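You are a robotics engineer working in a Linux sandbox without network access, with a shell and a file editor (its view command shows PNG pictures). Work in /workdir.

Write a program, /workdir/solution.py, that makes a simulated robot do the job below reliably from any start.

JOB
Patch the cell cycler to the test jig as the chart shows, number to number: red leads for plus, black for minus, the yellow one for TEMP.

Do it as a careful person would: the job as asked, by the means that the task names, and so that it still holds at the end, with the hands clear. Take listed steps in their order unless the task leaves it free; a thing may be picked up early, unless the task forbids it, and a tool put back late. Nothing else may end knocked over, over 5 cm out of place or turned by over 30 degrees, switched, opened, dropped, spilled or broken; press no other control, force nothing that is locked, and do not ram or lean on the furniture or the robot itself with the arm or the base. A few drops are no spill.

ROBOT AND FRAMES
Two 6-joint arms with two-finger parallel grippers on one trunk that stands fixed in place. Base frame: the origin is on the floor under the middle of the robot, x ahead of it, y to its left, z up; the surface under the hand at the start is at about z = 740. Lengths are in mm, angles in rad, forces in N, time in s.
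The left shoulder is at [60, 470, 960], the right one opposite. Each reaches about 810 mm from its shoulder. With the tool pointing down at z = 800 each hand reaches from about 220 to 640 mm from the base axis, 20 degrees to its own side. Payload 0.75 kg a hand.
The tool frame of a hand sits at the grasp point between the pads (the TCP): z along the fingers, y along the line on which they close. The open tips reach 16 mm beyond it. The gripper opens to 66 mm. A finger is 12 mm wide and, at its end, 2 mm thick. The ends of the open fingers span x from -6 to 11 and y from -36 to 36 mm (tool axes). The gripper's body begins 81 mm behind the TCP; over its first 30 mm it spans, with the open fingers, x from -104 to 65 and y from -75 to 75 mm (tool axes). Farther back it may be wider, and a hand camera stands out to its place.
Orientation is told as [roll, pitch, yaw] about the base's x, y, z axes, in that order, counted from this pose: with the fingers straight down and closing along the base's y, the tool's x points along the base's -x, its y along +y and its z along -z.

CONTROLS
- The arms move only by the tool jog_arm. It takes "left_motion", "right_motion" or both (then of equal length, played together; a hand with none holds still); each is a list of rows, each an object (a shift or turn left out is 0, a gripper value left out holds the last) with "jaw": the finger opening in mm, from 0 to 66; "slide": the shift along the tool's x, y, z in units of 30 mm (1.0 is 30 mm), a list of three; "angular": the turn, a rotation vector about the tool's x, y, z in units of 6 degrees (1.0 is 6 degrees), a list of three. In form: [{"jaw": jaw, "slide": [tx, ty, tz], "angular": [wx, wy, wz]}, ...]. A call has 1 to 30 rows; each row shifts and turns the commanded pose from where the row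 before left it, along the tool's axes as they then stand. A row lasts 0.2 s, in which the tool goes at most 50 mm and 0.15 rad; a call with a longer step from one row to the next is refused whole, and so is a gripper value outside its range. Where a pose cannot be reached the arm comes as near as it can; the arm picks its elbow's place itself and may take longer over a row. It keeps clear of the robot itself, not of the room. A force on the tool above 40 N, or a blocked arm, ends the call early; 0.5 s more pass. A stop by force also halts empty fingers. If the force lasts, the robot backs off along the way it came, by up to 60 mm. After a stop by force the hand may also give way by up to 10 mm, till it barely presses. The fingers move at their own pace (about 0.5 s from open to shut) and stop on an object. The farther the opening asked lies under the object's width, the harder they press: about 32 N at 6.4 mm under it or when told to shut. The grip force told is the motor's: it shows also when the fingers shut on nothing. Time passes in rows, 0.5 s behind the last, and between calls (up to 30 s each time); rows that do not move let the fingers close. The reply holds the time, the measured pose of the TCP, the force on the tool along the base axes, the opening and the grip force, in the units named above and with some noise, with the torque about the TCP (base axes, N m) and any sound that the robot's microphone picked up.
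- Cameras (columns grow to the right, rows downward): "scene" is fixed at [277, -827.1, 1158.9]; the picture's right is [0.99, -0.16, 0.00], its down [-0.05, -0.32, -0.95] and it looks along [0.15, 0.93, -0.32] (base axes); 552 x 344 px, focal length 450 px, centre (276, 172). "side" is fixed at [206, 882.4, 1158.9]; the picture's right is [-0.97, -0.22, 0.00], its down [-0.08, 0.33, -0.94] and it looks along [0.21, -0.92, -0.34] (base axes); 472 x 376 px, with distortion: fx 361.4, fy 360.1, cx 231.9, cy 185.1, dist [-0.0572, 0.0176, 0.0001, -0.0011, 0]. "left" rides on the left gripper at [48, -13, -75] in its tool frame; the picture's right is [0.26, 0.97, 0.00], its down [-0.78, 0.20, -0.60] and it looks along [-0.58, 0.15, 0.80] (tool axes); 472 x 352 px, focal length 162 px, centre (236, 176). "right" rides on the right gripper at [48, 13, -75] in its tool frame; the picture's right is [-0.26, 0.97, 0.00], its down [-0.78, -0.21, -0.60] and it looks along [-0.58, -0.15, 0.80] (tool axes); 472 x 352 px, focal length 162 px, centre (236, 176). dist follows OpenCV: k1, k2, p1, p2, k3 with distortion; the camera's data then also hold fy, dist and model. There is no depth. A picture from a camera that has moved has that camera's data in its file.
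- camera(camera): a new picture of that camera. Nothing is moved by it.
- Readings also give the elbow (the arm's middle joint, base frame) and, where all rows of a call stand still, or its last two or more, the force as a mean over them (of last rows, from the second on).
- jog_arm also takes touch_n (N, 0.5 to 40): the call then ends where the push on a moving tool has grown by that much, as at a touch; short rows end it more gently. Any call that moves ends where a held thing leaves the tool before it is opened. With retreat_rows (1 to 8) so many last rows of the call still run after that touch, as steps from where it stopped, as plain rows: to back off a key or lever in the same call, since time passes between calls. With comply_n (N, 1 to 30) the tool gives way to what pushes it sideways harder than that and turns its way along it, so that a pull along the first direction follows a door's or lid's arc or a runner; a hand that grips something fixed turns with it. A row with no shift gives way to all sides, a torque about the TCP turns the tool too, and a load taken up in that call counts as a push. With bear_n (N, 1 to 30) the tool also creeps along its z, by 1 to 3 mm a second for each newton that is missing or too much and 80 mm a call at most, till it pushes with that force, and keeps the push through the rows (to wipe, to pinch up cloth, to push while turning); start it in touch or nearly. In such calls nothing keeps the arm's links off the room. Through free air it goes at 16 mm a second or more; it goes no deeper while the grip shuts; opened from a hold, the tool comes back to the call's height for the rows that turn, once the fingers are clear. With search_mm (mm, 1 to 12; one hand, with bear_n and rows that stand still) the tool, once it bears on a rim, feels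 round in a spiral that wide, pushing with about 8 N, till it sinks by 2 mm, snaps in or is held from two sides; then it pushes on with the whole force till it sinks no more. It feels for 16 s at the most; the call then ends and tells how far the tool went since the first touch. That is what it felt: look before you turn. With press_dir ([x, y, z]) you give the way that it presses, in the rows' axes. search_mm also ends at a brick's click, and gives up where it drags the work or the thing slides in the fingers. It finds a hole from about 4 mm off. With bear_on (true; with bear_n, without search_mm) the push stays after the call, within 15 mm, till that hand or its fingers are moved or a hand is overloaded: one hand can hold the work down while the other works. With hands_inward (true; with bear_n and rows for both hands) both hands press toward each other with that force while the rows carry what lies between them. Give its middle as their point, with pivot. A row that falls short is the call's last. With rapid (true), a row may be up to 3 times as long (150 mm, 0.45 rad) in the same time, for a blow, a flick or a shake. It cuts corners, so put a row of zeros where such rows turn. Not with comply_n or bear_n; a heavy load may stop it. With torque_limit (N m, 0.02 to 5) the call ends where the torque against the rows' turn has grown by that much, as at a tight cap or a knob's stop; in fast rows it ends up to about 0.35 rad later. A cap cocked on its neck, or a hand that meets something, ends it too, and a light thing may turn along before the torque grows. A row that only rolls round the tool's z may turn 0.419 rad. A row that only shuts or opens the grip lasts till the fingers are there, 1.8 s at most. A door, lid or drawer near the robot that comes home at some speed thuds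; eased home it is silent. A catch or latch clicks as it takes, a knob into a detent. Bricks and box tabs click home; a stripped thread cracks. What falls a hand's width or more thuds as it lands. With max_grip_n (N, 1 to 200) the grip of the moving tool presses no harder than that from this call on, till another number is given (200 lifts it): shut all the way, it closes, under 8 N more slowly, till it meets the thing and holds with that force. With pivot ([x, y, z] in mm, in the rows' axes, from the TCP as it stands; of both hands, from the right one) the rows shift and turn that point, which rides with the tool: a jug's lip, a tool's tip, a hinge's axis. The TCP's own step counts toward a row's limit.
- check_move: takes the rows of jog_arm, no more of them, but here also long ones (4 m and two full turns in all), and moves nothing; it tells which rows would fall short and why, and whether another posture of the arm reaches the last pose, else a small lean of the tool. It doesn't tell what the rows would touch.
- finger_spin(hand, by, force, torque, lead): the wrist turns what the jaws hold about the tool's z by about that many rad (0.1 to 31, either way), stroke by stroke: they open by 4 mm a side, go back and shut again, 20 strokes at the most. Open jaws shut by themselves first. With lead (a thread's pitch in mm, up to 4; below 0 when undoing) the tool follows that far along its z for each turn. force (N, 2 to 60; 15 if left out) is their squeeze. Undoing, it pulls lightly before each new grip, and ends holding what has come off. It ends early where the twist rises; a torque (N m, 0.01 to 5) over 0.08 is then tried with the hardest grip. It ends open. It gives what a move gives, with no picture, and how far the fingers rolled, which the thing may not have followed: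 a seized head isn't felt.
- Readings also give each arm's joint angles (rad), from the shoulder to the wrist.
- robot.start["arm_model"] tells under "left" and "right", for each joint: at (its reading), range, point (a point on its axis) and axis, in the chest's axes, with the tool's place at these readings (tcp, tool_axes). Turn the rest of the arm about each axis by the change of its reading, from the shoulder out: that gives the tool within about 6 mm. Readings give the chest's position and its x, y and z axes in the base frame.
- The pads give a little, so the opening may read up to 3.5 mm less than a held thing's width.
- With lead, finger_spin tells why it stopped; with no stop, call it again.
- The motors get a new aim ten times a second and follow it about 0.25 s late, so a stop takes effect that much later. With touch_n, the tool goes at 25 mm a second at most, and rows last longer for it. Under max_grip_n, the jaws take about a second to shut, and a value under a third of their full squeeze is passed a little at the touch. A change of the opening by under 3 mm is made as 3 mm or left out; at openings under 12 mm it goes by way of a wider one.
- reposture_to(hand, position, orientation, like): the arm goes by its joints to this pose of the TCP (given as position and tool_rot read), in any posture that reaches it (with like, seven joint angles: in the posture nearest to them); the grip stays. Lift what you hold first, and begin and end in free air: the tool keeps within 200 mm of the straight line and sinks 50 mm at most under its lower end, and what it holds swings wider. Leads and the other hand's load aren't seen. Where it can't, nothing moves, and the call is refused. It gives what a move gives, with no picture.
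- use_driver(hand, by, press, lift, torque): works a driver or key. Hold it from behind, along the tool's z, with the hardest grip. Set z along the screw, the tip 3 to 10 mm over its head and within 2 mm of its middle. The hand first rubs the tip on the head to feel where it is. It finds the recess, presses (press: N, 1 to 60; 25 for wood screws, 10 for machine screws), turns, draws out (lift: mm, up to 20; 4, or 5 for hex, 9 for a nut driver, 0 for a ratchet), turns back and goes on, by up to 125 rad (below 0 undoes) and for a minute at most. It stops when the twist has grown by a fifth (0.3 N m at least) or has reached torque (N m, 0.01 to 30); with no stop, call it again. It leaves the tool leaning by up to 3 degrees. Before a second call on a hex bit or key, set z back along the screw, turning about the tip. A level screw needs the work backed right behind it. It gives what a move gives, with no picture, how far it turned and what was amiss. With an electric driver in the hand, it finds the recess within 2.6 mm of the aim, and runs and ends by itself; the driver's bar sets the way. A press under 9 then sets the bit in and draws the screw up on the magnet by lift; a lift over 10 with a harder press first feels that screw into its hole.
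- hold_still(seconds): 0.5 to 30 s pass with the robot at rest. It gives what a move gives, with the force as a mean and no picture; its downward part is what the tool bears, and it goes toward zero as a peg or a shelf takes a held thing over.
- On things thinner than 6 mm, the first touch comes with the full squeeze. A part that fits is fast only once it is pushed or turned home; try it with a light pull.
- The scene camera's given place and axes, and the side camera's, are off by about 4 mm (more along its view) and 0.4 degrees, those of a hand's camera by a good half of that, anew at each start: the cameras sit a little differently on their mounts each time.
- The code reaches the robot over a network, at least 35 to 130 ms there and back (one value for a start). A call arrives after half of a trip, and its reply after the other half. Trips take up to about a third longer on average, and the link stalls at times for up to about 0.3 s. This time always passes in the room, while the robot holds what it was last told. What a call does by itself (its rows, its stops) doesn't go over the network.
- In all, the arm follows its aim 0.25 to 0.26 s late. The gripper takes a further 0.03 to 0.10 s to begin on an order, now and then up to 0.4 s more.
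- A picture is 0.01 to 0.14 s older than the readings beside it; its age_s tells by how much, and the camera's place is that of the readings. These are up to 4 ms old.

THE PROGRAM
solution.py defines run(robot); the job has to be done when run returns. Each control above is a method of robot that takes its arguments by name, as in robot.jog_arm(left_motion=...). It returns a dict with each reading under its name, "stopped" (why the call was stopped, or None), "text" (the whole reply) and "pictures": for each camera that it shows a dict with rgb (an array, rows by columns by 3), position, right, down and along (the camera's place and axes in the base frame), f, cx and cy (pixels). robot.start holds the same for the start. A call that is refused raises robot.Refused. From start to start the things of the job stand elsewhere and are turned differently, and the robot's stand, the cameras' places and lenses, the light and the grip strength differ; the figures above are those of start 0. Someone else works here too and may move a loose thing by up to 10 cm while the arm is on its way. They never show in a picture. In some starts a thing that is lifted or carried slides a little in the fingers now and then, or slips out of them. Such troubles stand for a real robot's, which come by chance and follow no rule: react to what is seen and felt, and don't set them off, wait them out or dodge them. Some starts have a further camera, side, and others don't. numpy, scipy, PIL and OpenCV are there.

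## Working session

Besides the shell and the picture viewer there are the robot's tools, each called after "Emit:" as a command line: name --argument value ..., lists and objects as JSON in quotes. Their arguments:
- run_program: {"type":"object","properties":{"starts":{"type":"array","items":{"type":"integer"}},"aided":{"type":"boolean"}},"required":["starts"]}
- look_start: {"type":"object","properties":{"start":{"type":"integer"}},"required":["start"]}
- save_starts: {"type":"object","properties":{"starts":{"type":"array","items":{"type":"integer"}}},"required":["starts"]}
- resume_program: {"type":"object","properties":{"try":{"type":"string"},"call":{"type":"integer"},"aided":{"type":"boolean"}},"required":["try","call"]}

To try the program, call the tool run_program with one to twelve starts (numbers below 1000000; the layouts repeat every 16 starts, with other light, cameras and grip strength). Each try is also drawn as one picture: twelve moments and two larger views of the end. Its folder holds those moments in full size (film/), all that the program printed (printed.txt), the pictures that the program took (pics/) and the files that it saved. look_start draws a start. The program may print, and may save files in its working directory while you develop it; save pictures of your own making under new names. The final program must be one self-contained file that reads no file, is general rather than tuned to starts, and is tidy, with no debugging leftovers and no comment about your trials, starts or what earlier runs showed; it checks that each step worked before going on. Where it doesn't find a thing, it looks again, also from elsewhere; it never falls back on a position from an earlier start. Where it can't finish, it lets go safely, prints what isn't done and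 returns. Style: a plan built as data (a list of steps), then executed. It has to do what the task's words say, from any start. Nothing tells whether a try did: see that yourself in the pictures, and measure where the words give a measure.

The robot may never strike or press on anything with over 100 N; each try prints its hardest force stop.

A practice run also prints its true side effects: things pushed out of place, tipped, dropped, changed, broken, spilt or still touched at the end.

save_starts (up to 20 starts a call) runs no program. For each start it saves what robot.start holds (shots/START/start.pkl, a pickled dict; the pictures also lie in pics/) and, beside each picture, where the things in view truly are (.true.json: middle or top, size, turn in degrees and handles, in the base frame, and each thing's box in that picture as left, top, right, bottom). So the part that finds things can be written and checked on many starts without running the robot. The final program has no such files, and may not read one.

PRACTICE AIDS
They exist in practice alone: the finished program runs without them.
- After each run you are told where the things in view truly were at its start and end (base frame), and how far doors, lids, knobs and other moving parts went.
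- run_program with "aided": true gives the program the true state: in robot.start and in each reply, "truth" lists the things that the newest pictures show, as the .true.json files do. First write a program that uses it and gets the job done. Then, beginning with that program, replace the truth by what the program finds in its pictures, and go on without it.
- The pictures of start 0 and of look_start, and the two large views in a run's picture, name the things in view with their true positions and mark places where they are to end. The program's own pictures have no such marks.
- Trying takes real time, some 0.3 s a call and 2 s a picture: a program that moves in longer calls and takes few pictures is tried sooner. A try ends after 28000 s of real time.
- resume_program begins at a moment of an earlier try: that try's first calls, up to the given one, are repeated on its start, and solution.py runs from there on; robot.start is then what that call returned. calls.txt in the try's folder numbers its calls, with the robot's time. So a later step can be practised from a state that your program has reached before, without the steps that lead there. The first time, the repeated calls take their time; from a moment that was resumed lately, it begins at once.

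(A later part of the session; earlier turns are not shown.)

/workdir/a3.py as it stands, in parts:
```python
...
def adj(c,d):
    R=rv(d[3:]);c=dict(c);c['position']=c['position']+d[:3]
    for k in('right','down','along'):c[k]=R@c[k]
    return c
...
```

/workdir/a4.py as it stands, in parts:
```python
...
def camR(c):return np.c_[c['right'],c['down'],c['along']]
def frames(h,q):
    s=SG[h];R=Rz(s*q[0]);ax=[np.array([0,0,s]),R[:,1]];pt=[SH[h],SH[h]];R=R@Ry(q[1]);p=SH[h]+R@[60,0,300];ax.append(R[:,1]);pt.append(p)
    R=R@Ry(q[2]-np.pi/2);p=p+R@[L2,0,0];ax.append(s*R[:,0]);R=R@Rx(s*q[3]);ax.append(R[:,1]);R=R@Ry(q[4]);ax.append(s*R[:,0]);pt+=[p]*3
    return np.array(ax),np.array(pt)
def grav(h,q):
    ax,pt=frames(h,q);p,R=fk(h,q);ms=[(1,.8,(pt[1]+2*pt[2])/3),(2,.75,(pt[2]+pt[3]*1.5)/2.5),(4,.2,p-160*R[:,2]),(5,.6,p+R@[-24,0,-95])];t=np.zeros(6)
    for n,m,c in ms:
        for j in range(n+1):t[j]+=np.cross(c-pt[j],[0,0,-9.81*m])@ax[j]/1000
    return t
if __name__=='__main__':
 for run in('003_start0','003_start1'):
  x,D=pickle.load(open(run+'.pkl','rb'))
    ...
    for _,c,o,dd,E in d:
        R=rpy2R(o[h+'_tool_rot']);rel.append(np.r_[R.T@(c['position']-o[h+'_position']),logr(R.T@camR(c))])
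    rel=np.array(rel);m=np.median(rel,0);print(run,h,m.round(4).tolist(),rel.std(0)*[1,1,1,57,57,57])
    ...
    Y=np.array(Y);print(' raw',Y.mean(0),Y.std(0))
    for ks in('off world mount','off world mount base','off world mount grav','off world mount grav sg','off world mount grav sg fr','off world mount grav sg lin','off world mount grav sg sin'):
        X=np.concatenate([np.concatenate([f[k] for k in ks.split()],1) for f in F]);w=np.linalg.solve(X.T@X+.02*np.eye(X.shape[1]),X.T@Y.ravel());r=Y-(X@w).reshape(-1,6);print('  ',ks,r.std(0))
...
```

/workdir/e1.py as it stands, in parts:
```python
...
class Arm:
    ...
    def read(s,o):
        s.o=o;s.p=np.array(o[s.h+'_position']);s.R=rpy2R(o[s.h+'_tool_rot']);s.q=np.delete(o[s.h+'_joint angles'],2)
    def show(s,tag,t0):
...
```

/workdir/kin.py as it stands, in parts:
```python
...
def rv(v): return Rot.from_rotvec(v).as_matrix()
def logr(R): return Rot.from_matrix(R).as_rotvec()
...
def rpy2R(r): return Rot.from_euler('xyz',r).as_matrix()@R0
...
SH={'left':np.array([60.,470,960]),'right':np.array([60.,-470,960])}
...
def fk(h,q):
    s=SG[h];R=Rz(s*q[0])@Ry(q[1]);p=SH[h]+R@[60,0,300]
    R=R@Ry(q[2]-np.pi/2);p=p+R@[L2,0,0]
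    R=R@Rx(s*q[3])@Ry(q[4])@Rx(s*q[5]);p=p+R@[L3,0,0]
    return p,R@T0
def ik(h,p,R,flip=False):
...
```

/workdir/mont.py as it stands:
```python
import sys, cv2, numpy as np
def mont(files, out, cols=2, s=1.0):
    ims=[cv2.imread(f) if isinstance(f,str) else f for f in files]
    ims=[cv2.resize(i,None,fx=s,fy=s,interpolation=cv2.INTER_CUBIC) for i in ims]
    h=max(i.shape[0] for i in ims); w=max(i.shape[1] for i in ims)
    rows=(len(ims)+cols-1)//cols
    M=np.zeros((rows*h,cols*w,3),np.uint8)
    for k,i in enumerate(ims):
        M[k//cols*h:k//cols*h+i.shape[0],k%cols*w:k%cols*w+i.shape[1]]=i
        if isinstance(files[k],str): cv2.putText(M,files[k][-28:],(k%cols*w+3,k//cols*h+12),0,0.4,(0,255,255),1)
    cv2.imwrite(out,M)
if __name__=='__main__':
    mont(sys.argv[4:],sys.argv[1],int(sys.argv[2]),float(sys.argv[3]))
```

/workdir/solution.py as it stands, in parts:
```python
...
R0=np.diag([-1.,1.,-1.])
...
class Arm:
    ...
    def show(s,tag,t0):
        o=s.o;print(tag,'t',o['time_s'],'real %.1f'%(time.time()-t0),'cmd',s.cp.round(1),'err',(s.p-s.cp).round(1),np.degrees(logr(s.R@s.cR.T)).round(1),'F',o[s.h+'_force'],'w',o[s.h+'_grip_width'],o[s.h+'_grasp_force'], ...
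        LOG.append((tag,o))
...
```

```bash
cd /workdir && cat > a5.py <<'E'
from a4 import *
for run in('003_start0','003_start1'):
  x,D=pickle.load(open(run+'.pkl','rb'))
  for h in SH:
    d=[q for q in D if q[0]==h]
    X=np.concatenate([np.c_[rpy2R(o[h+'_tool_rot']),np.eye(3)] for _,c,o,dd,E in d]);y=np.concatenate([c['position']-o[h+'_position'] for _,c,o,dd,E in d]);w=np.linalg.lstsq(X,y)[0];print(run,h,w,(y-X@w).reshape(-1,3).std(0))
    m=np.median([logr(rpy2R(o[h+'_tool_rot']).T@camR(c)) for _,c,o,dd,E in d],0)
    e=np.array([fk(h,np.delete(o[h+'_joint angles'],2))[0]-o[h+'_position'] for _,c,o,dd,E in d]);print(' fk-read',e.mean(0),e.std(0))
    for src in('read','pic'):
      Y=[];F=[]
      for _,c,o,dd,E in d:
        tc=adj(c,dd)
        if src=='read':R=rpy2R(o[h+'_tool_rot']);p=np.array(o[h+'_position'])
        else:R=camR(c)@rv(m).T;p=c['position']-R@w[:3]
        cp=p+R@w[:3];q=ik(h,p,R);ax,pt=frames(h,q);J=np.r_[np.cross(ax,cp-pt).T,ax.T*100]
        Y.append(np.r_[tc['position']-cp,100*logr(camR(tc)@(R@rv(m)).T)]);t=grav(h,q);B=np.eye(6);B[:3,3:]=np.cross(np.eye(3),cp-SH[h]).T/100
        M=np.zeros((6,6));M[:3,:3]=R;M[3:,3:]=R*.2
        G=np.eye(6);G[:3,3:]=np.cross(np.eye(3),p+R@[25,0,30]-cp).T/100;Y[-1]=G@Y[-1]
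        F.append({k:G@v for k,v in dict(off=J/50,world=B[:,:3],mount=M,grav=(J*t)[:,1:]/100,sg=(J*np.tanh(t/.03))[:,3:]/100).items()})
      Y=np.array(Y)
      for ks in('off world mount','off world mount grav sg'):
        X=np.concatenate([np.concatenate([f[k] for k in ks.split()],1) for f in F]);W=np.ones(len(X))
        for it in range(5):
            ww=np.linalg.solve(X.T*W@X+.02*np.eye(X.shape[1]),X.T*W@Y.ravel());r=Y-(X@ww).reshape(-1,6);W=np.repeat(1/(1+(r**2).sum(1)),6)
        print('  ',src,ks,1.48*np.median(abs(r),0),abs(r).max(0),ww)
    print(np.linalg.norm(r[:,:3],axis=1).round(1))
E
python3 a5.py
```

```text
003_start0 left [ 47.67 -12.61 -74.98   0.9    0.15  -0.38] [0.21 0.34 0.19]
 fk-read [ 0.25 -0.28 -0.2 ] [0.22 0.34 0.37]
   read off world mount [0.13 0.15 0.17 0.13 0.11 0.15] [1.28 0.86 1.36 0.27 1.35 0.47] [ 0.47 -0.26  0.37 -0.74 -1.99 -0.96 -5.25 -0.35  2.37  1.31 -1.33  0.7   0.35  0.37  0.19]
   read off world mount grav sg [0.13 0.16 0.17 0.13 0.1  0.15] [1.18 0.9  1.38 0.3  1.35 0.44] [ 0.5  -0.41  0.46 -0.7  -2.01 -0.89 -4.5  -0.52  1.94  1.28 -1.36  0.4   0.48  0.37  0.19  0.02  0.02  0.07 -0.19  0.02 -0.13 -0.03  0.69]
   pic off world mount [0.1  0.2  0.14 0.11 0.08 0.13] [1.1  0.84 1.   0.29 1.43 0.42] [ 0.53 -0.28  0.42 -0.7  -2.01 -0.93 -5.39 -0.13  2.64  1.24 -1.34  0.41  0.05  0.05  0.19]
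   pic off world mount grav sg [0.12 0.22 0.16 0.1  0.08 0.11] [1.14 0.76 1.02 0.37 1.39 0.4 ] [ 0.5  -0.45  0.34 -0.72 -2.01 -0.97 -5.28 -0.51  2.11  1.32 -1.27  0.35 -0.06  0.15  0.18  0.02  0.09 -0.27 -0.06  0.01  0.13  0.07  0.37]
[0.2 0.5 0.3 0.2 0.2 0.3 0.8 0.7 0.6 1.6 0.6 0.3 0.4 0.8 0.8 0.5 0.5 0.6 0.6 0.3 0.1 0.4 0.3 0.3 0.4 0.2 0.2 0.4 0.3 0.2 0.2 0.4 0.3 0.3 0.3 0.3 0.2 0.1 0.1 0.2 0.2 0.1 0.3 0.  0.3 0.2 0.2 0.2 0.2
 0.1 0.2 0.2 0.4 0.2 0.1 0.2 0.2 0.2 0.2 0.2 0.1 0.1 0.2 0.2 0.3 0.1 0.1]
003_start0 right [ 47.59  12.67 -74.86  -0.07   0.26   0.79] [0.16 0.28 0.16]
 fk-read [ 0.23  0.17 -0.35] [0.27 0.39 0.29]
   read off world mount [0.27 0.31 0.31 0.17 0.24 0.29] [1.03 0.74 1.25 0.45 1.11 0.93] [-0.03 -0.67  0.7   1.77 -1.87  4.47 -0.45 -1.42  1.04 -1.03 -2.35 -1.24  1.19 -0.62  0.64]
   read off world mount grav sg [0.26 0.29 0.23 0.18 0.21 0.26] [1.03 0.77 1.27 0.5  1.26 0.82] [-0.05 -0.02  0.31  1.79 -1.89  4.45 -1.13 -1.91  2.3  -1.   -2.34 -1.01  1.12 -1.13  0.64 -0.12  0.12  0.85  0.24  0.02 -0.23 -0.06  0.72]
   pic off world mount [0.28 0.27 0.36 0.14 0.2  0.26] [1.01 1.06 1.09 0.46 1.13 0.8 ] [-0.03 -0.62  0.69  1.76 -1.86  4.5  -0.28 -1.68  0.55 -1.15 -2.34 -1.39  1.15 -0.75  0.64]
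   pic off world mount grav sg [0.29 0.24 0.29 0.14 0.17 0.24] [0.84 0.92 1.2  0.46 1.31 0.73] [-0.14  0.28 -0.11  1.84 -1.93  4.37 -2.01 -1.87  2.27 -1.01 -2.34 -0.74  1.11 -1.76  0.63 -0.16  0.33  1.25  0.58  0.02 -0.39 -0.06  0.6 ]
[0.9 0.6 0.9 1.  0.3 0.9 1.3 0.5 0.3 0.1 0.4 0.8 0.4 0.5 1.1 0.9 0.4 0.9 0.4 0.7 0.2 1.1 0.8 0.7 0.7 0.8 0.7 1.1 0.2 0.5 0.2 0.4 0.5 0.4 0.2 0.4 0.2 0.5 0.2 0.3 0.2 0.4 0.2 0.3 0.4 0.4 0.4 0.3 0.2
 0.5 0.2 0.2 1.  0.2 0.2]
003_start1 left [ 47.65 -12.63 -75.04   0.75  -0.85  -0.53] [0.21 0.23 0.15]
 fk-read [ 0.26 -0.31 -0.18] [0.24 0.33 0.39]
   read off world mount [0.2  0.21 0.16 0.1  0.13 0.18] [0.81 0.84 0.71 0.68 0.45 1.01] [ 0.5   0.66 -0.59 -2.71  0.94  2.04  9.04 -5.32  3.97  2.12 -1.23 -3.52 -1.54  1.75 -0.14]
   read off world mount grav sg [0.18 0.24 0.18 0.11 0.13 0.14] [0.78 0.85 0.75 0.63 0.44 1.05] [ 0.49  0.81 -0.77 -2.62  0.98  1.98  8.55 -5.07  3.93  2.2  -1.18 -3.64 -1.53  2.19 -0.14 -0.02  0.04 -0.87  0.06  0.01  0.1   0.05  0.26]
   pic off world mount [0.19 0.34 0.18 0.09 0.15 0.14] [0.87 0.89 0.73 0.69 0.5  1.  ] [ 0.54  0.57 -0.49 -2.73  0.9   2.06  9.01 -4.45  3.99  2.03 -1.22 -3.82 -1.92  1.6  -0.14]
   pic off world mount grav sg [0.16 0.31 0.19 0.1  0.14 0.1 ] [0.95 0.84 0.68 0.59 0.5  1.08] [ 0.46  0.78 -0.97 -2.75  0.9   1.94  7.96 -4.44  4.09  2.22 -1.1  -3.78 -2.02  2.03 -0.15 -0.03  0.2  -1.32 -0.07 -0.01  0.42  0.12 -0.29]
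[0.2 0.5 0.7 0.5 0.1 0.3 0.9 0.7 0.2 0.5 0.3 0.7 0.7 0.8 0.3 0.6 1.4 0.2 0.2 0.5 0.2 0.1 0.2 0.8 0.4 0.8 0.8 0.3 0.7 0.2 0.2 0.3 0.1 0.2 0.3 0.7 0.9 0.7 0.3 0.1 0.3 0.2 0.3 0.1 0.3 0.2 0.2 0.2 0.3
 0.2 0.3 0.2 0.3 0.1 0.2 0.2 0.2 0.2 0.2 0.4 0.6 0.3 0.3 0.5 0.8 0.6]
003_start1 right [ 47.84  12.67 -74.17  -0.31  -0.02   1.51] [0.16 0.19 0.16]
 fk-read [ 0.22  0.27 -0.18] [0.23 0.28 0.35]
   read off world mount [0.4  0.39 0.38 0.2  0.88 0.33] [1.65 0.92 1.37 0.55 1.51 1.05] [-0.16 -0.18  0.21  0.46 -0.17  3.19  8.82 -0.63  3.4  -2.4   0.63 -0.21  0.34  0.69  0.2 ]
   read off world mount grav sg [0.48 0.39 0.3  0.22 0.77 0.32] [1.73 0.98 1.32 0.6  1.57 1.02] [-0.35  0.27 -0.87  0.37 -0.32  2.96  6.71  0.11  4.06 -2.04  0.57  0.92  0.42  0.09  0.19 -0.12  0.62  0.8   0.09  0.    0.14  0.04  0.04]
   pic off world mount [0.38 0.31 0.37 0.19 0.78 0.38] [1.77 0.88 1.43 0.48 1.36 1.06] [-0.17 -0.09  0.16  0.41 -0.18  3.25  8.85 -0.7   2.35 -2.42  0.61 -0.2   0.48  0.63  0.2 ]
   pic off world mount grav sg [0.41 0.33 0.39 0.21 0.7  0.29] [1.4  0.94 1.35 0.51 1.42 1.11] [-0.41  0.34 -1.14  0.3  -0.35  2.93  6.08  0.31  3.02 -1.94  0.51  1.27  0.69 -0.01  0.19 -0.12  0.73  0.7   0.06 -0.    0.27  0.13 -0.13]
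[0.2 0.5 0.5 0.4 0.4 0.4 0.5 1.8 0.7 0.3 0.4 1.1 0.5 0.6 0.5 0.5 1.3 0.4 0.6 0.5 0.7 0.6 0.7 0.7 1.9 0.8 1.2 0.8 0.6 1.  0.8 0.8 0.4 0.4 0.6 0.3 0.7 0.8 0.7 1.  0.4 0.9 0.6 0.4 0.4 0.2 0.3 0.6 0.3
 0.3 0.4 0.5 0.8 0.8 0.5 0.7 1.  0.7]
```

```bash
cd /workdir && mkdir -p src && cat > src/10_geom.py <<'E'
import numpy as np
import cv2
from scipy import ndimage
from scipy.optimize import least_squares
from scipy.spatial.transform import Rotation

# ---------------------------------------------------------------- geometry

HANDS = ('left', 'right')
X, Y, Z = np.eye(3)
TOOL_DOWN = np.diag([-1., 1., -1.])
TOOL_IN_WRIST = np.array([[0., 0, 1], [0, 1, 0], [-1, 0, 0]])
UPPER_ARM = np.array([60., 0, 300])
FOREARM, HAND_LENGTH = 300., 199.7
SIDE = {'left': -1, 'right': 1}
deg = np.radians


def turn(vector):
    return cv2.Rodrigues(np.asarray(vector, float))[0]


def turn_vector(R):
    return Rotation.from_matrix(R).as_rotvec()


def unit(v):
    return v / (np.linalg.norm(v, axis=-1, keepdims=True) + 1e-12)


def norm(v):
    return np.linalg.norm(v, axis=-1)


def wrap(angle):
    return (angle + np.pi) % (2 * np.pi) - np.pi


def heading(yaw):
    return np.array([np.cos(yaw), np.sin(yaw), 0.])


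class Chain:
    """Kinematics of one arm, with six joint angles from the shoulder out."""

    def __init__(self, hand, start):
        model = start['arm_model'][hand]
        self.sign = SIDE[hand]
        self.shoulder = np.round(start['chest position']) + model['point'][1]
        self.low, self.high = np.delete(model['range'], 2, axis=0).T

    def pose(self, q):
        R = turn(self.sign * q[0] * Z) @ turn(q[1] * Y)
        p = self.shoulder + R @ UPPER_ARM
        R = R @ turn((q[2] - np.pi / 2) * Y)
        p = p + FOREARM * R[:, 0]
        R = R @ turn(self.sign * q[3] * X) @ turn(q[4] * Y) @ turn(self.sign * q[5] * X)
        return p + HAND_LENGTH * R[:, 0], R @ TOOL_IN_WRIST

    def joints(self, p, R, near=None):
        """Angles for a pose, the wrist bent as in `near`; out of reach the elbow is straight."""
        w = p - HAND_LENGTH * R[:, 2] - self.shoulder
        upper, crank = norm(UPPER_ARM), np.arctan2(UPPER_ARM[0], UPPER_ARM[2])
        bend = np.arccos(np.clip((w @ w - upper ** 2 - FOREARM ** 2) / (2 * upper * FOREARM), -1, 1))
        swing = np.arctan2(w[1], w[0])
        lean = (np.arctan2(norm(w[:2]), w[2])
                - np.arctan2(FOREARM * np.sin(bend), upper + FOREARM * np.cos(bend)))
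        M = (turn(swing * Z) @ turn((lean + bend - np.pi / 2) * Y)).T @ R @ TOOL_IN_WRIST.T
        q = np.array([self.sign * swing, lean - crank, bend + crank,
                      self.sign * np.arctan2(M[1, 0], -M[2, 0]), np.arccos(np.clip(M[0, 0], -1, 1)),
                      self.sign * np.arctan2(M[0, 1], M[0, 2])])
        other = np.r_[q[:3], wrap(q[3] + np.pi), -q[4], wrap(q[5] + np.pi)]
        return other if near is not None and norm(other - near) < norm(q - near) else q

    def jacobian(self, q, point=np.zeros(3)):
        """Shift of a tool-frame point (rows 0-2) and turn of the tool (rows 3-5) per joint."""
        p, R = self.pose(q)
        moved = [self.pose(q + step) for step in 1e-5 * np.eye(6)]
        return np.array([np.r_[a + B @ point - p - R @ point, turn_vector(B @ R.T)] for a, B in moved]).T / 1e-5


class View:
    """A picture and the pose of the camera that took it; pixel centres are whole numbers."""

    def __init__(self, picture, pose=None):
        self.picture = picture
        self.rgb = np.asarray(picture['rgb'], np.float32)
        self.focal = np.array([picture['f'], picture.get('fy', picture['f'])])
        self.centre = np.array([picture['cx'], picture['cy']]) - .5
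        self.dist = picture.get('dist')
        self.p, self.R = pose or (np.array(picture['position'], float),
                                  np.array([picture[k] for k in ('right', 'down', 'along')], float).T)

    def depth(self, points):
        return (points - self.p) @ self.R[:, 2]

    def pixel(self, points):
        c = (points - self.p) @ self.R
        xy = c[..., :2] / np.maximum(c[..., 2:], 1.)
        if self.dist is not None:
            k1, k2, p1, p2, k3 = self.dist
            x, y = xy[..., 0], xy[..., 1]
            r = x * x + y * y
            gain = 1 + k1 * r + k2 * r ** 2 + k3 * r ** 3
            xy = np.stack([x * gain + 2 * p1 * x * y + p2 * (r + 2 * x * x),
                           y * gain + p1 * (r + 2 * y * y) + 2 * p2 * x * y], -1)
        return xy * self.focal + self.centre

    def ray(self, uv):
        xy = (np.asarray(uv, float) - self.centre) / self.focal
        return unit(np.concatenate([xy, np.ones_like(xy[..., :1])], -1) @ self.R.T)

    def on_level(self, uv, z):
        ray = self.ray(uv)
        return self.p + ray * (z - self.p[2]) / ray[..., 2:]


def sample(image, uv):
    """Bilinear values of an image at pixels of any shape; NaN outside."""
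    if image.ndim == 3:
        return np.stack([sample(image[..., k], uv) for k in range(image.shape[2])], -1)
    return ndimage.map_coordinates(image, [uv[..., 1], uv[..., 0]], order=1, cval=np.nan)


E
cat > src/20_world.py <<'E'
# ---------------------------------------------------------------- boxes and calibration

TABLE = 740.
BOXES = ('cycler', 'jig')
BOX_TOP = {'cycler': TABLE + 70, 'jig': TABLE + 45}
BOX_OUTLINE = {'cycler': ((-51, -142), (109, 98)), 'jig': ((-51, -142), (169, 98))}
SOCKETS = {f'{n}{pole}': (x, 115. - 46 * n) for pole, x in (('+', 21.), ('-', -21.)) for n in (1, 2, 3, 4)}
SOCKETS['TEMP'] = (-1., -115.)
SOCKET_RADIUS = 10.35
COLOUR = {name: {'+': 'red', '-': 'black'}.get(name[-1], 'yellow') for name in SOCKETS}
ALL_SOCKETS = [(box, name) for box in BOXES for name in SOCKETS]
RING = np.array([heading(a) for a in np.arange(32) * np.pi / 16])


def round_spots(rgb):
    """Colour and pixel of every red, yellow or dark elliptic spot."""
    r, g, b = np.moveaxis(rgb, -1, 0)
    value = rgb.max(-1)
    masks = {'red': (r > 1.35 * g) & (r > 1.2 * b) & (r > 60) & (g < 1.5 * b + 10),
             'yellow': (r > 1.3 * b) & (g > 1.2 * b) & (r > .9 * g) & (r > 80) & (r < 1.6 * g),
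             'black': value < .62 * cv2.morphologyEx(value, cv2.MORPH_CLOSE, np.ones((31, 31)))}
    spots = []
    for colour, mask in masks.items():
        outlines, tree = cv2.findContours(mask.astype(np.uint8), cv2.RETR_CCOMP, cv2.CHAIN_APPROX_NONE)
        for k, outline in enumerate(outlines):
            if tree[0][k][3] < 0 and len(outline) >= 16:
                centre, axes, _ = cv2.fitEllipse(outline)
                if min(axes) > max(5, .4 * max(axes)) and abs(
                        cv2.contourArea(outline) / (np.pi / 4 * axes[0] * axes[1]) - 1) < .08:
                    spots.append((colour, np.array(centre)))
    return spots


class World:
    """Kalman estimate of both boxes' places and of each arm's joint and camera errors."""

    ARM_SPREAD = np.r_[.02, .02, .02, .06, .06, .08,          # joint offsets
                       .001, .0015, .0015, .005, .005, .007,  # joint play, new after every long move
                       1., 1., 2.,                            # offset of the position reading
                       1.6, 1.6, 2.2, .005, .005, .005]       # camera mount
    BOX_SPREAD = np.array([60., 60., .3])

    def __init__(self, start):
        self.chain = {hand: Chain(hand, start) for hand in HANDS}
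        self.mount = {}
        for hand in HANDS:
            tool = Rotation.from_euler('xyz', start[hand + '_tool_rot']).as_matrix() @ TOOL_DOWN
            self.mount[hand] = (np.array([47.65, 12.65 * SIDE[hand], -75.]),
                                turn(turn_vector(tool.T @ View(start['pictures'][hand]).R)))
        self.part = {'cycler': np.arange(3), 'jig': np.arange(3, 6),
                     'left': np.arange(6, 27), 'right': np.arange(27, 48)}
        self.state = np.zeros(48)
        self.cov = np.diag(np.r_[self.BOX_SPREAD, self.BOX_SPREAD, self.ARM_SPREAD, self.ARM_SPREAD] ** 2)
        self.found = set()

    def tool(self, hand, q, state=None):
        """True pose of the tool at read joint angles."""
        e = (self.state if state is None else state)[self.part[hand]]
        p, R = self.chain[hand].pose(q + e[:6] + e[6:12])
        return p + e[12:15], R

    def joints(self, hand, p, R, near=None):
        """Joint readings at which the tool truly has this pose."""
        e = self.state[self.part[hand]]
        return self.chain[hand].joints(p - e[12:15], R, near) - e[:6] - e[6:12]

    def camera_in_tool(self, hand, state=None):
        e = (self.state if state is None else state)[self.part[hand]]
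        return self.mount[hand][0] + e[15:18], turn(e[18:]) @ self.mount[hand][1]

    def camera(self, hand, q, state=None):
        p, R = self.tool(hand, q, state)
        offset, axes = self.camera_in_tool(hand, state)
        return p + R @ offset, R @ axes

    def box(self, box, state=None):
        x, y, yaw = (self.state if state is None else state)[self.part[box]]
        return np.array([x, y, BOX_TOP[box]]), turn(yaw * Z)

    def socket(self, box, name):
        p, R = self.box(box)
        return p + R[:, :2] @ SOCKETS[name]

    def sockets(self, state=None):
        local = np.array(list(SOCKETS.values()))
        return np.concatenate([p + local @ R[:, :2].T for p, R in (self.box(b, state) for b in BOXES)])

    def loosen(self, hand, travel):
        """The joints' play is known the less the farther they have moved."""
        play = self.part[hand][6:12]
        keep = np.exp(-travel / .25)
        self.state[play] *= keep
        self.cov[play] *= keep
        self.cov[:, play] *= keep
        self.cov[play, play] += (1 - keep ** 2) * self.ARM_SPREAD[6:12] ** 2

    def solve(self, hand, misfit, state=None, rounds=4):
        """Robust iterated Kalman step for residuals given in standard deviations."""
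        used = np.r_[np.arange(6), self.part[hand]]
        state = (self.state if state is None else state).copy()
        prior = np.linalg.inv(self.cov)
        for _ in range(rounds):
            r = misfit(state)
            J = np.zeros((len(r), len(state)))
            for k in used:
                nudged = state.copy()
                nudged[k] += 1e-5
                J[:, k] = (misfit(nudged) - r) / 1e-5
            step = np.zeros(len(state))
            for width in (8., 4., 2., 1., 1., 1.):
                weight = 1 / (1 + ((r + J @ step) / width) ** 2) ** 2
                information = prior + J.T * weight @ J
                step = -np.linalg.solve(information, prior @ (state - self.state) + J.T * weight @ r)
            state += step
        return state, np.linalg.inv(information)

    def find_boxes(self, hand, q, view):
        """Match the socket pattern to the round spots of a picture; returns the boxes seen."""
        spots = round_spots(view.rgb)
        if len(spots) < 5:
            return []
        uv = np.array([s[1] for s in spots])
        pattern = np.array([complex(*xy) for xy in SOCKETS.values()])
        alike = np.array([[COLOUR[name] == s[0] for s in spots] for name in SOCKETS])
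        index, pixels, seen = [], [], []
        for b, box in enumerate(BOXES):
            places = view.on_level(uv, BOX_TOP[box])
            around = np.nan_to_num(sample(view.rgb, view.pixel(places[:, None] + 14 * RING)))
            r, g, bl = np.median(around, axis=1).T
            fits = alike & (view.ray(uv)[:, 2] < -.2) & ((bl > 1.3 * r) == (box == 'jig')) & (g < 1.25 * bl)
            w = places[:, 0] + 1j * places[:, 1]
            pairs, best = np.argwhere(fits), (0,)
            for i, m in pairs:
                for j, n in pairs[pairs[:, 0] > i]:
                    spin = (w[n] - w[m]) / (pattern[j] - pattern[i])
                    if abs(abs(spin) - 1) < .2 and spin.real > 0:
                        origin = w[m] - spin * pattern[i]
                        gap = np.where(fits, abs((origin + spin * pattern)[:, None] - w), 99)
                        score = np.maximum(0, 1 - (gap.min(1) / 9) ** 2).sum()
                        if score > best[0]:
                            best = (score, origin, spin, gap)
            if best[0] < 4.5:
                continue
            _, origin, spin, gap = best
            hit = np.flatnonzero(gap.min(1) < 9)
            if 8 not in hit and len(set(hit % 4)) < 4:
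                continue
            part, place = self.part[box], np.array([origin.real, origin.imag, np.angle(spin)])
            if box not in self.found:
                self.state[part] = place
                self.cov[part], self.cov[:, part] = 0, 0
                self.cov[part, part] = self.BOX_SPREAD ** 2
                self.found.add(box)
            seen.append(box)
            index += list(9 * b + hit)
            pixels += list(uv[gap.argmin(1)[hit]])

        def misfit(state, spread):
            view.p, view.R = self.camera(hand, q, state)
            return (view.pixel(self.sockets(state)[index]) - pixels).ravel() / spread

        if seen:
            rough, _ = self.solve(hand, lambda s: misfit(s, 6.))
            self.state, self.cov = self.solve(hand, lambda s: misfit(s, 1.5), rough)
            view.p, view.R = self.camera(hand, q)
        return seen

    def socket_edges(self, view, reach):
        """Points on the sockets' rims: socket, place on the rim, pixel and outward normal."""
        centres = self.sockets()
        rim = view.pixel(centres[:, None] + SOCKET_RADIUS * RING)
        spoke = rim - view.pixel(centres)[:, None]
        tangent = np.roll(rim, -1, 1) - np.roll(rim, 1, 1)
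        normal = unit(tangent[..., ::-1] * [1, -1])
        normal *= np.sign((spoke * normal).sum(-1, keepdims=True))
        steps = np.arange(-reach - 1, reach + 1.01, .25)
        blue = sample(view.rgb[..., 2], rim[:, :, None] + steps[:, None] * normal[:, :, None])
        valid = np.isfinite(blue).all(-1) & ((view.depth(centres) > 30) & (norm(spoke).min(1) > 2.2))[:, None]
        blue = np.nan_to_num(blue)
        rise, steps = blue[..., 6:] - blue[..., :-6], steps[3:-3]
        peak, top = rise.argmax(-1), rise.max(-1)
        valid &= (top > 18) & (peak > 1) & (peak < len(steps) - 2)
        weight = np.maximum(rise - .5 * top[..., None], 0) * (abs(steps - steps[peak][..., None]) < 1.6)
        shift = weight @ steps / (weight.sum(-1) + 1e-9)
        socket, place = np.nonzero(valid)
        return socket, place, (rim + shift[..., None] * normal)[valid], normal[valid]

    def track(self, hand, q, view):
        """Refine the estimate on the sockets' rims; returns the share of each rim that fits."""
        before = self.state.copy()
        self.cov[np.arange(6), np.arange(6)] += np.tile([.1, .1, .0005], 2) ** 2
        shown, state, cov = np.zeros(len(ALL_SOCKETS)), before, self.cov
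        for reach in (4.5, 2.):
            self.state = state
            view.p, view.R = self.camera(hand, q)
            socket, place, uv, normal = self.socket_edges(view, reach)
            self.state = before
            if len(socket) < 25:
                shown[:] = 0
                break

            def misfit(s):
                view.p, view.R = self.camera(hand, q, s)
                rim = self.sockets(s)[socket] + SOCKET_RADIUS * RING[place]
                return ((view.pixel(rim) - uv) * normal).sum(1) / .9

            state, cov = self.solve(hand, misfit, state, rounds=2)
            shown = np.bincount(socket[abs(misfit(state)) < .7], minlength=len(shown)) / len(RING)
        if (shown > .55).sum() >= 2 or shown.max() > .7:
            self.state, self.cov = state, cov
        else:
            shown[:] = 0
        view.p, view.R = self.camera(hand, q)
        return dict(zip(ALL_SOCKETS, shown))


E
cat > e2.py <<'E'
import pickle,time
np.set_printoptions(precision=2,suppress=True,linewidth=200)
LOG=[]
def pickR(yaw,t): return turn(yaw*Z)@turn(-t*Y)@turn(np.pi*Z)@TOOL_DOWN
def insR(az,t): return turn(az*Z)@turn(-(np.pi/2-t)*Y)@TOOL_DOWN
class Arm:
    def __init__(s,robot,world,h):
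        s.robot,s.world,s.hand=robot,world,h;s.chain=world.chain[h];s.q=None;s.read(robot.start);s.cmd=s.q.copy()
        s.lag=np.array([[-3,3,-5,-5,-8,-6],[4,43,16,7,6,7]])/1000
    def read(s,o):
        s.o=o;h=s.hand;R=Rotation.from_euler('xyz',o[h+'_tool_rot']).as_matrix()@TOOL_DOWN
        q=s.chain.joints(np.array(o[h+'_position']),R,np.delete(o[h+'_joint angles'],2))
        if s.q is not None:s.world.loosen(h,abs(q-s.q).max())
        s.q=q;s.force=np.array(o[h+'_force']);s.width=o[h+'_grip_width']
    @property
    def pose(s):return s.world.tool(s.hand,s.q)
    def show(s,tag):
        o=s.o;p,R=s.pose;extra=[l for l in o['text'].split('\n') if not l.startswith(('left_','right_','chest','time_s','left joints','right joints'))]
        print(tag,'t',o['time_s'],'p',p,'err',p-s.goal[0],np.degrees(turn_vector(R@s.goal[1].T)),'dq',((s.q-s.cmd)*1000).round(),'F',s.force,'w',s.width,o[s.hand+'_grasp_force'],o['stopped'],extra);LOG.append((tag,o))
    def send(s,cmds,jaw=None,**k):
        p,R=s.chain.pose(s.cmd);rows=[]
        for c in cmds:
            p2,R2=s.chain.pose(c);w=turn_vector(R.T@R2);n=int(max(1,np.ceil(norm(p2-p)/48),np.ceil(norm(w)/.145)))
            for i in range(n):
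                r={'slide':((R@turn(w*i/n)).T@(p2-p)/n/30).tolist(),'angular':(w/n/deg(6)).tolist()}
                if jaw is not None:r['jaw']=jaw
                rows.append(r)
            p,R=p2,R2
        for i in range(0,len(rows),30):s.read(s.robot.jog_arm(**{s.hand+'_motion':rows[i:i+30]},**k))
        s.cmd=cmds[-1]
    def follow(s,path,**k):
        lag=s.q-s.cmd;q=s.q.copy();cmds=[]
        for t in path:
            d=t-q;m=abs(d)>np.array([.4,.4,.6,4,2,4])/1000
            lag=np.where(m,np.where(d>0,s.lag[0],s.lag[1]),lag);q=np.where(m,t,q);cmds.append(q-lag)
        s.send(cmds,**k)
    def move(s,p,R,step=25,tag='move',joint=False,**k):
        p=np.array(p,float);s.goal=p,R;p0,R0=s.pose;w=turn_vector(R0.T@R);n=int(max(2,np.ceil(1.5*norm(p-p0)/step),np.ceil(1.5*norm(w)/.14)))
        u=np.arange(1,n+1)/n;u=u*u*(3-2*u)
        if joint:qt=s.world.joints(s.hand,p,R);path=[s.q+(qt-s.q)*a for a in u]
        else:path=[s.world.joints(s.hand,p0+(p-p0)*a,R0@turn(w*a)) for a in u]
        s.follow(path,**k);s.show(tag)
    def rep(s,p,R):
        p=np.array(p,float);s.goal=p,R;s.repq(s.world.joints(s.hand,p,R))
    def repq(s,q):
        p,R=s.chain.pose(q)
        s.read(s.robot.reposture_to(hand=s.hand,position=p.tolist(),orientation=Rotation.from_matrix(R@TOOL_DOWN).as_euler('xyz').tolist(),like=np.insert(q,2,0).tolist()));s.cmd=q;s.show('rep')
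    def jaw(s,w,**k):s.send([s.cmd],jaw=w,**k);s.show('jaw')
    def look(s,find=False):
        c=s.robot.camera(camera=s.hand)['pictures'][s.hand];v=View(c,s.world.camera(s.hand,s.q));p0=s.pose[0]
        if find:print(s.world.find_boxes(s.hand,s.q,v))
        sh=s.world.track(s.hand,s.q,v);print('  look',len(LOG),sum(sh.values()),s.pose[0]-p0);LOG.append(('cam',dict(pic=c,hand=s.hand,q=s.q,state=s.world.state.copy(),width=s.width)));return v
def other(robot):
    for k in('scene','side'):
        if k in robot.start['pictures']:o=robot.camera(camera=k)
    print('  truth',[(t['name'][0],t['centre'],t.get('yaw'),t.get('tilt')) for t in o.get('truth',[]) if 'plug' in t['name']][:NP]);return o.get('truth')
NP=2
def calib(a):
    t=deg(33);s=-SIDE[a.hand];y0=170 if s>0 else -100
    a.rep([490,y0-s*50,910],pickR(-.2*s,t));a.look(True)
    a.move([470,y0+s*40,880],pickR(.5*s,t-.15));a.look(True)
    a.move([480,y0-s*110,880],pickR(-.4*s,t));a.look(True)
    print(a.world.state[:6],a.world.state[a.world.part[a.hand]].round(3).tolist())
E
cat src/10_geom.py src/20_world.py e2.py > solution.py; cat >> solution.py <<'E'
def run(robot):
  try:
    W=World(robot.start);a=Arm(robot,W,'left');t=deg(33);calib(a)
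    c=np.array([412,335,746.]);yaw=deg(-5);R=pickR(yaw,t);g=c-15.5*heading(yaw)+11.5*Z
    a.move(g+50*Z,R,jaw=28);a.look();a.move(g+10*Z,R);a.move(g,R);a.look();other(robot)
    a.jaw(0);a.look();other(robot)
    a.move(g+40*Z,R);a.look();other(robot)
    a.move([440,290,860],R);a.look();other(robot)
    R=insR(.1,t);a.move([450,280,880],R,joint=True);a.look();other(robot)
    S=W.socket('cycler','1+');ax=np.array([np.cos(t),0,np.sin(t)]);tip=pickR(yaw,t).T@(c+26*heading(yaw)-g)
    a.move(S+25*Z-R@tip,R);a.look();T=other(robot)
    p,Rr=a.pose;cc=Rr.T@(np.array([x for x in T if 'plug' in x['name']][0]['centre'])-p);print('tip',tip,cc+26*ax,'S',S);tip=cc+26*ax
    a.move(S+5*Z-R@tip,R);a.look();a.move(S+2*Z-R@tip,R);a.look();other(robot)
    for i in range(12):
        p,Rc=a.chain.pose(a.cmd);a.send([a.chain.joints(p-4*Z,Rc)]);a.show('push');a.look();other(robot)
    print(robot.check_move(left_motion=[{'slide':[0,0,0]}]))
    a.repq(a.q-a.lag.mean(0));a.look()
    a.jaw(28);a.look();other(robot)
    p,R=a.pose;a.move(p-60*X+15*Z,R);a.look();other(robot)
  finally:
    pickle.dump(LOG,open('log.pkl','wb'))
    print('\n'*3000)
E
```

```text
(no output)
```

Emit:
run_program --starts '[0]' --aided true

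```text
start 0: the program ran to its end; ended at 51 s after 99 calls; force stops 0; side effects: none; picture: runs/004_start0/film.png
truly, at the start (base frame, mm): red lead middle [297.0, 329.0, 742.0]; red plug middle [412.0, 335.0, 746.0], turned 85.0 degrees; red plug middle [409.0, 302.0, 746.0], turned 85.0 degrees; black lead middle [304.0, 254.0, 742.0]; black plug middle [418.0, 265.0, 746.0], turned 88.0 degrees; black plug middle [417.0, 232.0, 746.0], turned 88.0 degrees; red lead middle [312.0, 187.0, 742.0]; red plug middle [425.0, 200.0, 746.0], turned 88.0 degrees; red plug middle [425.0, 167.0, 746.0], turned 88.0 degrees; black lead middle [284.0, 102.0, 742.0]; black plug middle [397.0, 129.0, 746.0], turned 97.0 degrees; black plug middle [397.0, 96.0, 746.0], turned 90.0 degrees; yellow lead middle [296.0, 57.0, 743.0]; yellow plug middle [407.0, 63.0, 746.0], turned 82.0 degrees; yellow plug middle [411.0, 29.0, 746.0], turned 84.0 degrees; red lead middle [312.0, -16.0, 742.0]
truly, at the end (base frame, mm): red lead middle [504.0, 203.0, 794.0]; red plug middle [574.0, 289.0, 813.0], turned -155.0 degrees; red plug middle [436.0, 302.0, 746.0], turned 25.0 degrees; black lead middle [304.0, 254.0, 742.0]; black plug middle [418.0, 265.0, 746.0], turned 88.0 degrees; black plug middle [417.0, 232.0, 746.0], turned 88.0 degrees; red lead middle [312.0, 187.0, 742.0]; red plug middle [425.0, 200.0, 746.0], turned 88.0 degrees; red plug middle [425.0, 167.0, 746.0], turned 88.0 degrees; black lead middle [284.0, 102.0, 742.0]; black plug middle [397.0, 129.0, 746.0], turned 97.0 degrees; black plug middle [397.0, 96.0, 746.0], turned 90.0 degrees; yellow lead middle [296.0, 57.0, 743.0]; yellow plug middle [407.0, 63.0, 746.0], turned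 82.0 degrees; yellow plug middle [411.0, 29.0, 746.0], turned 84.0 degrees; red lead middle [312.0, -16.0, 742.0]
```

```bash
cd /workdir && grep . runs/004_start0/printed.txt | cut -c1-330; python3 mont.py v/a.png 4 0.9 $(ls runs/004_start0/pics/*_left.png | sed -n '6,11p;13p;16p;19p;22p;25p;28p') $(ls runs/004_start0/pics/*_side.png | sed -n '4,8p;14p;20p;22p')
```

```text
rep t 2.8 p [489.5 122.2 906.9] err [-0.5  2.2 -3.1] [0.2  0.54 0.72] dq [-2.  4.  1.  3.  8.  8.] F [0.9 0.4 2.9] w 66.1 0.0 None []
['cycler', 'jig']
  look 1 14.875 [ 5.94 -2.6   5.95]
move t 5.1 p [467.55 210.9  877.8 ] err [-2.45  0.9  -2.2 ] [0.22 0.38 0.38] dq [ 6.  4. -0. -3. -4.  0.] F [0.6 0.4 1. ] w 66.1 0.1 None []
['cycler']
  look 3 12.1875 [-0.22 -1.9  -0.48]
move t 7.9 p [479.52  59.26 879.04] err [-0.48 -0.74 -0.96] [ 0.01  0.   -0.14] dq [-2.  5. 16. -5.  5.  8.] F [-4.9  4.8  0.5] w 66.1 0.1 None []
['jig']
  look 5 12.46875 [0.29 0.3  0.25]
[541.41 212.08   0.01 572.6  -58.73   0.04] [-0.004, -0.004, -0.001, -0.017, -0.036, -0.026, 0.0, -0.0, -0.0, 0.0, -0.001, 0.0, -0.007, 0.005, 0.099, 0.739, -0.521, 0.942, -0.0, 0.0, 0.0]
move t 12.4 p [397.88 336.47 811.86] err [1.32 0.12 4.36] [-0.34 -0.57  0.11] dq [ 2. 29. -3.  6.  4. -5.] F [ 4.2 -3.4 -3. ] w 28.1 0.1 None []
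  look 7 0.0 [0. 0. 0.]
move t 13.6 p [399.21 333.47 770.62] err [ 2.65 -2.88  3.12] [-0.35 -0.32  0.1 ] dq [  1.  -3.   8.  28. -13. -21.] F [-2.9  1.3  3.1] w 28.1 0.1 None []
move t 14.8 p [397.92 337.07 758.3 ] err [1.36 0.72 0.8 ] [ 0.01 -0.25  0.18] dq [ 2.  2. -6.  9. -5. -8.] F [ 0.1 -0.6  1.9] w 28.1 0.0 None []
  look 10 0.0 [0. 0. 0.]
  truth [('r', [412.0, 335.0, 746.0], 85.0, 90), ('r', [409.0, 302.0, 746.0], 85.0, 90)]
jaw t 16.0 p [397.79 337.34 758.08] err [1.23 0.99 0.58] [ 0.02 -0.24 -0.05] dq [-0.  2. -5. -3. -5. -1.] F [ 1.5 -1.1  2.9] w 10.4 31.6 None []
  look 12 0.0 [0. 0. 0.]
  truth [('r', [411.0, 332.0, 747.0], 84.0, 92), ('r', [409.0, 302.0, 746.0], 85.0, 90)]
move t 17.5 p [395.05 334.9  801.23] err [-1.5  -1.45  3.73] [-0.23 -0.32 -0.34] dq [ 2. 28.  2. -1.  4.  3.] F [ 4.1 -1.9 -3.9] w 10.4 31.6 None []
  look 14 0.0 [0. 0. 0.]
  truth [('r', [409.0, 328.0, 791.0], 83.0, 92), ('r', [409.0, 302.0, 746.0], 85.0, 90)]
move t 19.6 p [441.9  290.27 864.82] err [1.9  0.27 4.82] [-0.08 -0.52  0.02] dq [-5. 33. 13. -2. -4.  0.] F [ 0.8  1.3 -2.5] w 10.4 32.4 None []
  look 16 10.9375 [ 0.36 -0.84 -0.01]
  truth [('r', [457.0, 283.0, 854.0], 84.0, 92), ('r', [409.0, 296.0, 746.0], 85.0, 90)]
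move t 29.2 p [449.63 280.33 878.81] err [-0.37  0.33 -1.19] [ 0.13  0.07 -0.11] dq [-3.  5. -3.  1. -7. -3.] F [ 1.4 -1.1  1.5] w 10.4 32.2 None []
  look 18 8.15625 [-0.46 -0.41 -0.81]
  truth [('r', [447.0, 278.0, 850.0], -80.0, 3), ('r', [429.0, 300.0, 748.0], -162.0, 77)]
move t 31.4 p [551.15 279.68 875.38] err [ 0.73 -0.48 -1.12] [-0.02  0.17 -0.  ] dq [ 4.  7. 11. -0.  3.  3.] F [-6.2  3.2  1.1] w 10.4 32.0 None []
  look 20 2.8125 [-0.45 -0.1   0.23]
  truth [('r', [549.0, 276.0, 848.0], -80.0, 3), ('r', [435.0, 302.0, 747.0], 50.0, 84)]
tip [28.54  0.   32.25] [46.02 -3.38 27.59] S [561.86 281.31 810.  ]
move t 32.7 p [564.43 284.36 867.59] err [ 0.99 -0.51 -1.03] [-0.18  0.24  0.04] dq [  3.   7.  10.  15.   1. -12.] F [-4.8  2.4  1.7] w 10.4 31.7 None []
  look 22 1.9375 [-0.07  0.16 -0.02]
move t 33.8 p [563.17 285.13 862.77] err [-0.28  0.26 -2.85] [0.05 0.16 0.04] dq [-3.  9. -5.  2. -7.  0.] F [ 0.6 -0.8  2.5] w 10.4 32.7 None []
  look 24 2.71875 [-0.06 -0.05  0.18]
  truth [('r', [561.0, 281.0, 835.0], -80.0, 3), ('r', [436.0, 302.0, 746.0], 29.0, 90)]
push t 34.8 p [563.14 285.27 860.81] err [-0.3   0.4  -4.81] [ 0.04 -0.03 -0.01] dq [-3.  5. -3. -1. -6.  1.] F [0.9 0.1 3.6] w 10.4 32.3 None []
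  look 26 2.8125 [-0.1  -0.14  0.06]
  truth [('r', [561.0, 281.0, 833.0], -80.0, 3), ('r', [436.0, 302.0, 746.0], 29.0, 90)]
push t 35.8 p [563.53 285.39 860.66] err [ 0.09  0.52 -4.96] [ 0.09 -0.39  0.04] dq [-3. -2. -3.  2. -2. -4.] F [-1.2  0.3  7.1] w 10.4 32.1 None []
  look 28 2.78125 [-0.01 -0.01  0.03]
  truth [('r', [562.0, 281.0, 833.0], -80.0, 3), ('r', [436.0, 302.0, 746.0], 29.0, 90)]
push t 36.9 p [563.9  285.47 860.56] err [ 0.46  0.6  -5.06] [ 0.1  -0.88  0.13] dq [-1. -9. -2. -0.  3. -3.] F [-0.9  1.5  9. ] w 10.4 32.0 None []
  look 30 2.625 [0.09 0.12 0.06]
  truth [('r', [562.0, 282.0, 833.0], -80.0, 4), ('r', [436.0, 302.0, 746.0], 29.0, 90)]
push t 37.9 p [565.05 285.57 860.49] err [ 1.61  0.71 -5.13] [ 0.26 -1.37  0.04] dq [ -2. -15.  -2.  -5.   7.  -5.] F [-1.6  2.6 13.5] w 10.4 32.2 None []
  look 32 2.71875 [-0.06 -0.05 -0.2 ]
  truth [('r', [563.0, 282.0, 833.0], -80.0, 6), ('r', [436.0, 302.0, 746.0], 29.0, 90)]
push t 39.0 p [565.47 285.88 860.01] err [ 2.03  1.01 -5.61] [ 0.23 -1.61  0.06] dq [ -2. -23.  -1.  -2.   7.  -9.] F [-4.5  4.  15.7] w 10.4 32.3 None []
  look 34 2.625 [-0.08 -0.05  0.13]
  truth [('r', [563.0, 282.0, 833.0], -80.0, 7), ('r', [436.0, 302.0, 746.0], 29.0, 90)]
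push t 40.0 p [566.76 286.02 859.51] err [ 3.32  1.16 -6.11] [ 0.12 -2.06  0.08] dq [ -4. -28.  -2.  -7.   9.  -8.] F [-3.   3.5 16.8] w 10.1 32.0 None []
  look 36 2.5 [ 0.   -0.04  0.22]
  truth [('r', [564.0, 282.0, 832.0], -81.0, 9), ('r', [436.0, 302.0, 746.0], 29.0, 90)]
push t 41.1 p [568.24 286.16 859.55] err [ 4.79  1.29 -6.07] [ 0.03 -2.43  0.07] dq [ -6. -35.  -4.  -7.   9. -11.] F [-2.7  3.6 17.7] w 10.1 31.9 None []
  look 38 2.4375 [-0.07 -0.03 -0.28]
  truth [('r', [565.0, 282.0, 832.0], -80.0, 11), ('r', [436.0, 302.0, 746.0], 29.0, 90)]
push t 42.1 p [569.86 286.54 858.64] err [ 6.42  1.67 -6.98] [-0.1  -2.94  0.22] dq [ -7. -38.  -6. -13.  14.  -6.] F [-1.6  4.6 20.1] w 10.1 31.8 None []
  look 40 2.15625 [-0.08 -0.13 -0.1 ]
  truth [('r', [566.0, 282.0, 832.0], -80.0, 14), ('r', [436.0, 302.0, 746.0], 29.0, 90)]
push t 43.2 p [570.39 286.46 857.98] err [ 6.95  1.59 -7.64] [-0.27 -3.23  0.41] dq [ -6. -45.  -6.  -8.  16. -10.] F [ 0.2  4.2 21.8] w 10.1 31.9 None []
  look 42 2.125 [0.07 0.11 0.17]
  truth [('r', [567.0, 282.0, 832.0], -80.0, 15), ('r', [436.0, 302.0, 746.0], 29.0, 90)]
push t 44.2 p [572.14 286.85 857.26] err [ 8.7   1.99 -8.36] [-0.22 -3.64  0.39] dq [ -8. -49.  -8. -11.  17. -11.] F [-0.7  4.7 23. ] w 10.1 32.1 None []
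  look 44 2.0625 [-0.07 -0.06 -0.07]
  truth [('r', [568.0, 282.0, 831.0], -80.0, 19), ('r', [437.0, 302.0, 746.0], 26.0, 90)]
push t 45.3 p [573.87 287.16 856.  ] err [10.43  2.29 -9.62] [-0.32 -4.03  0.56] dq [-10. -51. -11. -12.  20. -10.] F [ 2.   5.6 24.6] w 10.1 32.2 None []
  look 46 2.0625 [-0.07 -0.03 -0.11]
  truth [('r', [569.0, 282.0, 831.0], -79.0, 22), ('r', [437.0, 302.0, 746.0], 26.0, 90)]
push t 46.3 p [574.89 287.52 854.81] err [ 11.44   2.66 -10.81] [-0.5  -4.36  0.64] dq [-11. -56. -11. -15.  22.  -7.] F [ 2.6  4.7 25.5] w 10.1 32.0 None []
  look 48 2.09375 [-0.03  0.02 -0.04]
  truth [('r', [570.0, 283.0, 831.0], -79.0, 24), ('r', [438.0, 302.0, 746.0], 25.0, 90)]
{'stopped': None, 'text': 'every row is in reach', 'every row is in reach': '', 'truth': [{'name': 'red lead', 'centre': [511.0, 223.0, 824.0], 'corners': [[448.0, 280.0, 746.0], [483.0, 170.0, 842.0], [591.0, 261.0, 867.0], [589.0, 284.0, 868.0]], 'top_z': 871.0}, {'name': 'red plug', 'centre': [570.0, 283.0, 831.0], 'size': [1
rep t 47.5 p [575.34 287.18 853.74] err [ 11.9    2.32 -11.88] [-0.45 -4.39  0.52] dq [ 0. 27.  4. -5. -1.  5.] F [ 0.  -0.3  0.3] w 10.1 32.1 None []
  look 50 1.6875 [0.12 0.22 0.71]
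jaw t 48.6 p [575.37 287.79 854.26] err [ 11.93   2.92 -11.36] [-0.31 -4.39  0.65] dq [ 0. 27.  3.  1. -1. -1.] F [ 1.  -0.9 -0.9] w 28.1 0.0 None []
  look 52 1.71875 [-0.07  0.05  0.09]
  truth [('r', [573.0, 289.0, 813.0], -153.0, 90), ('r', [436.0, 302.0, 746.0], 25.0, 90)]
move t 50.2 p [515.55 291.31 871.56] err [0.25 3.47 2.21] [-0.55  0.07  0.39] dq [-11.  32.   1.  -5. -15.  -2.] F [ 4.8 -2.7 -3.8] w 28.1 0.0 None []
  look 54 4.34375 [-0.   -0.09  0.29]
  truth [('r', [574.0, 289.0, 813.0], -154.0, 90), ('r', [436.0, 302.0, 746.0], 25.0, 90)]
```

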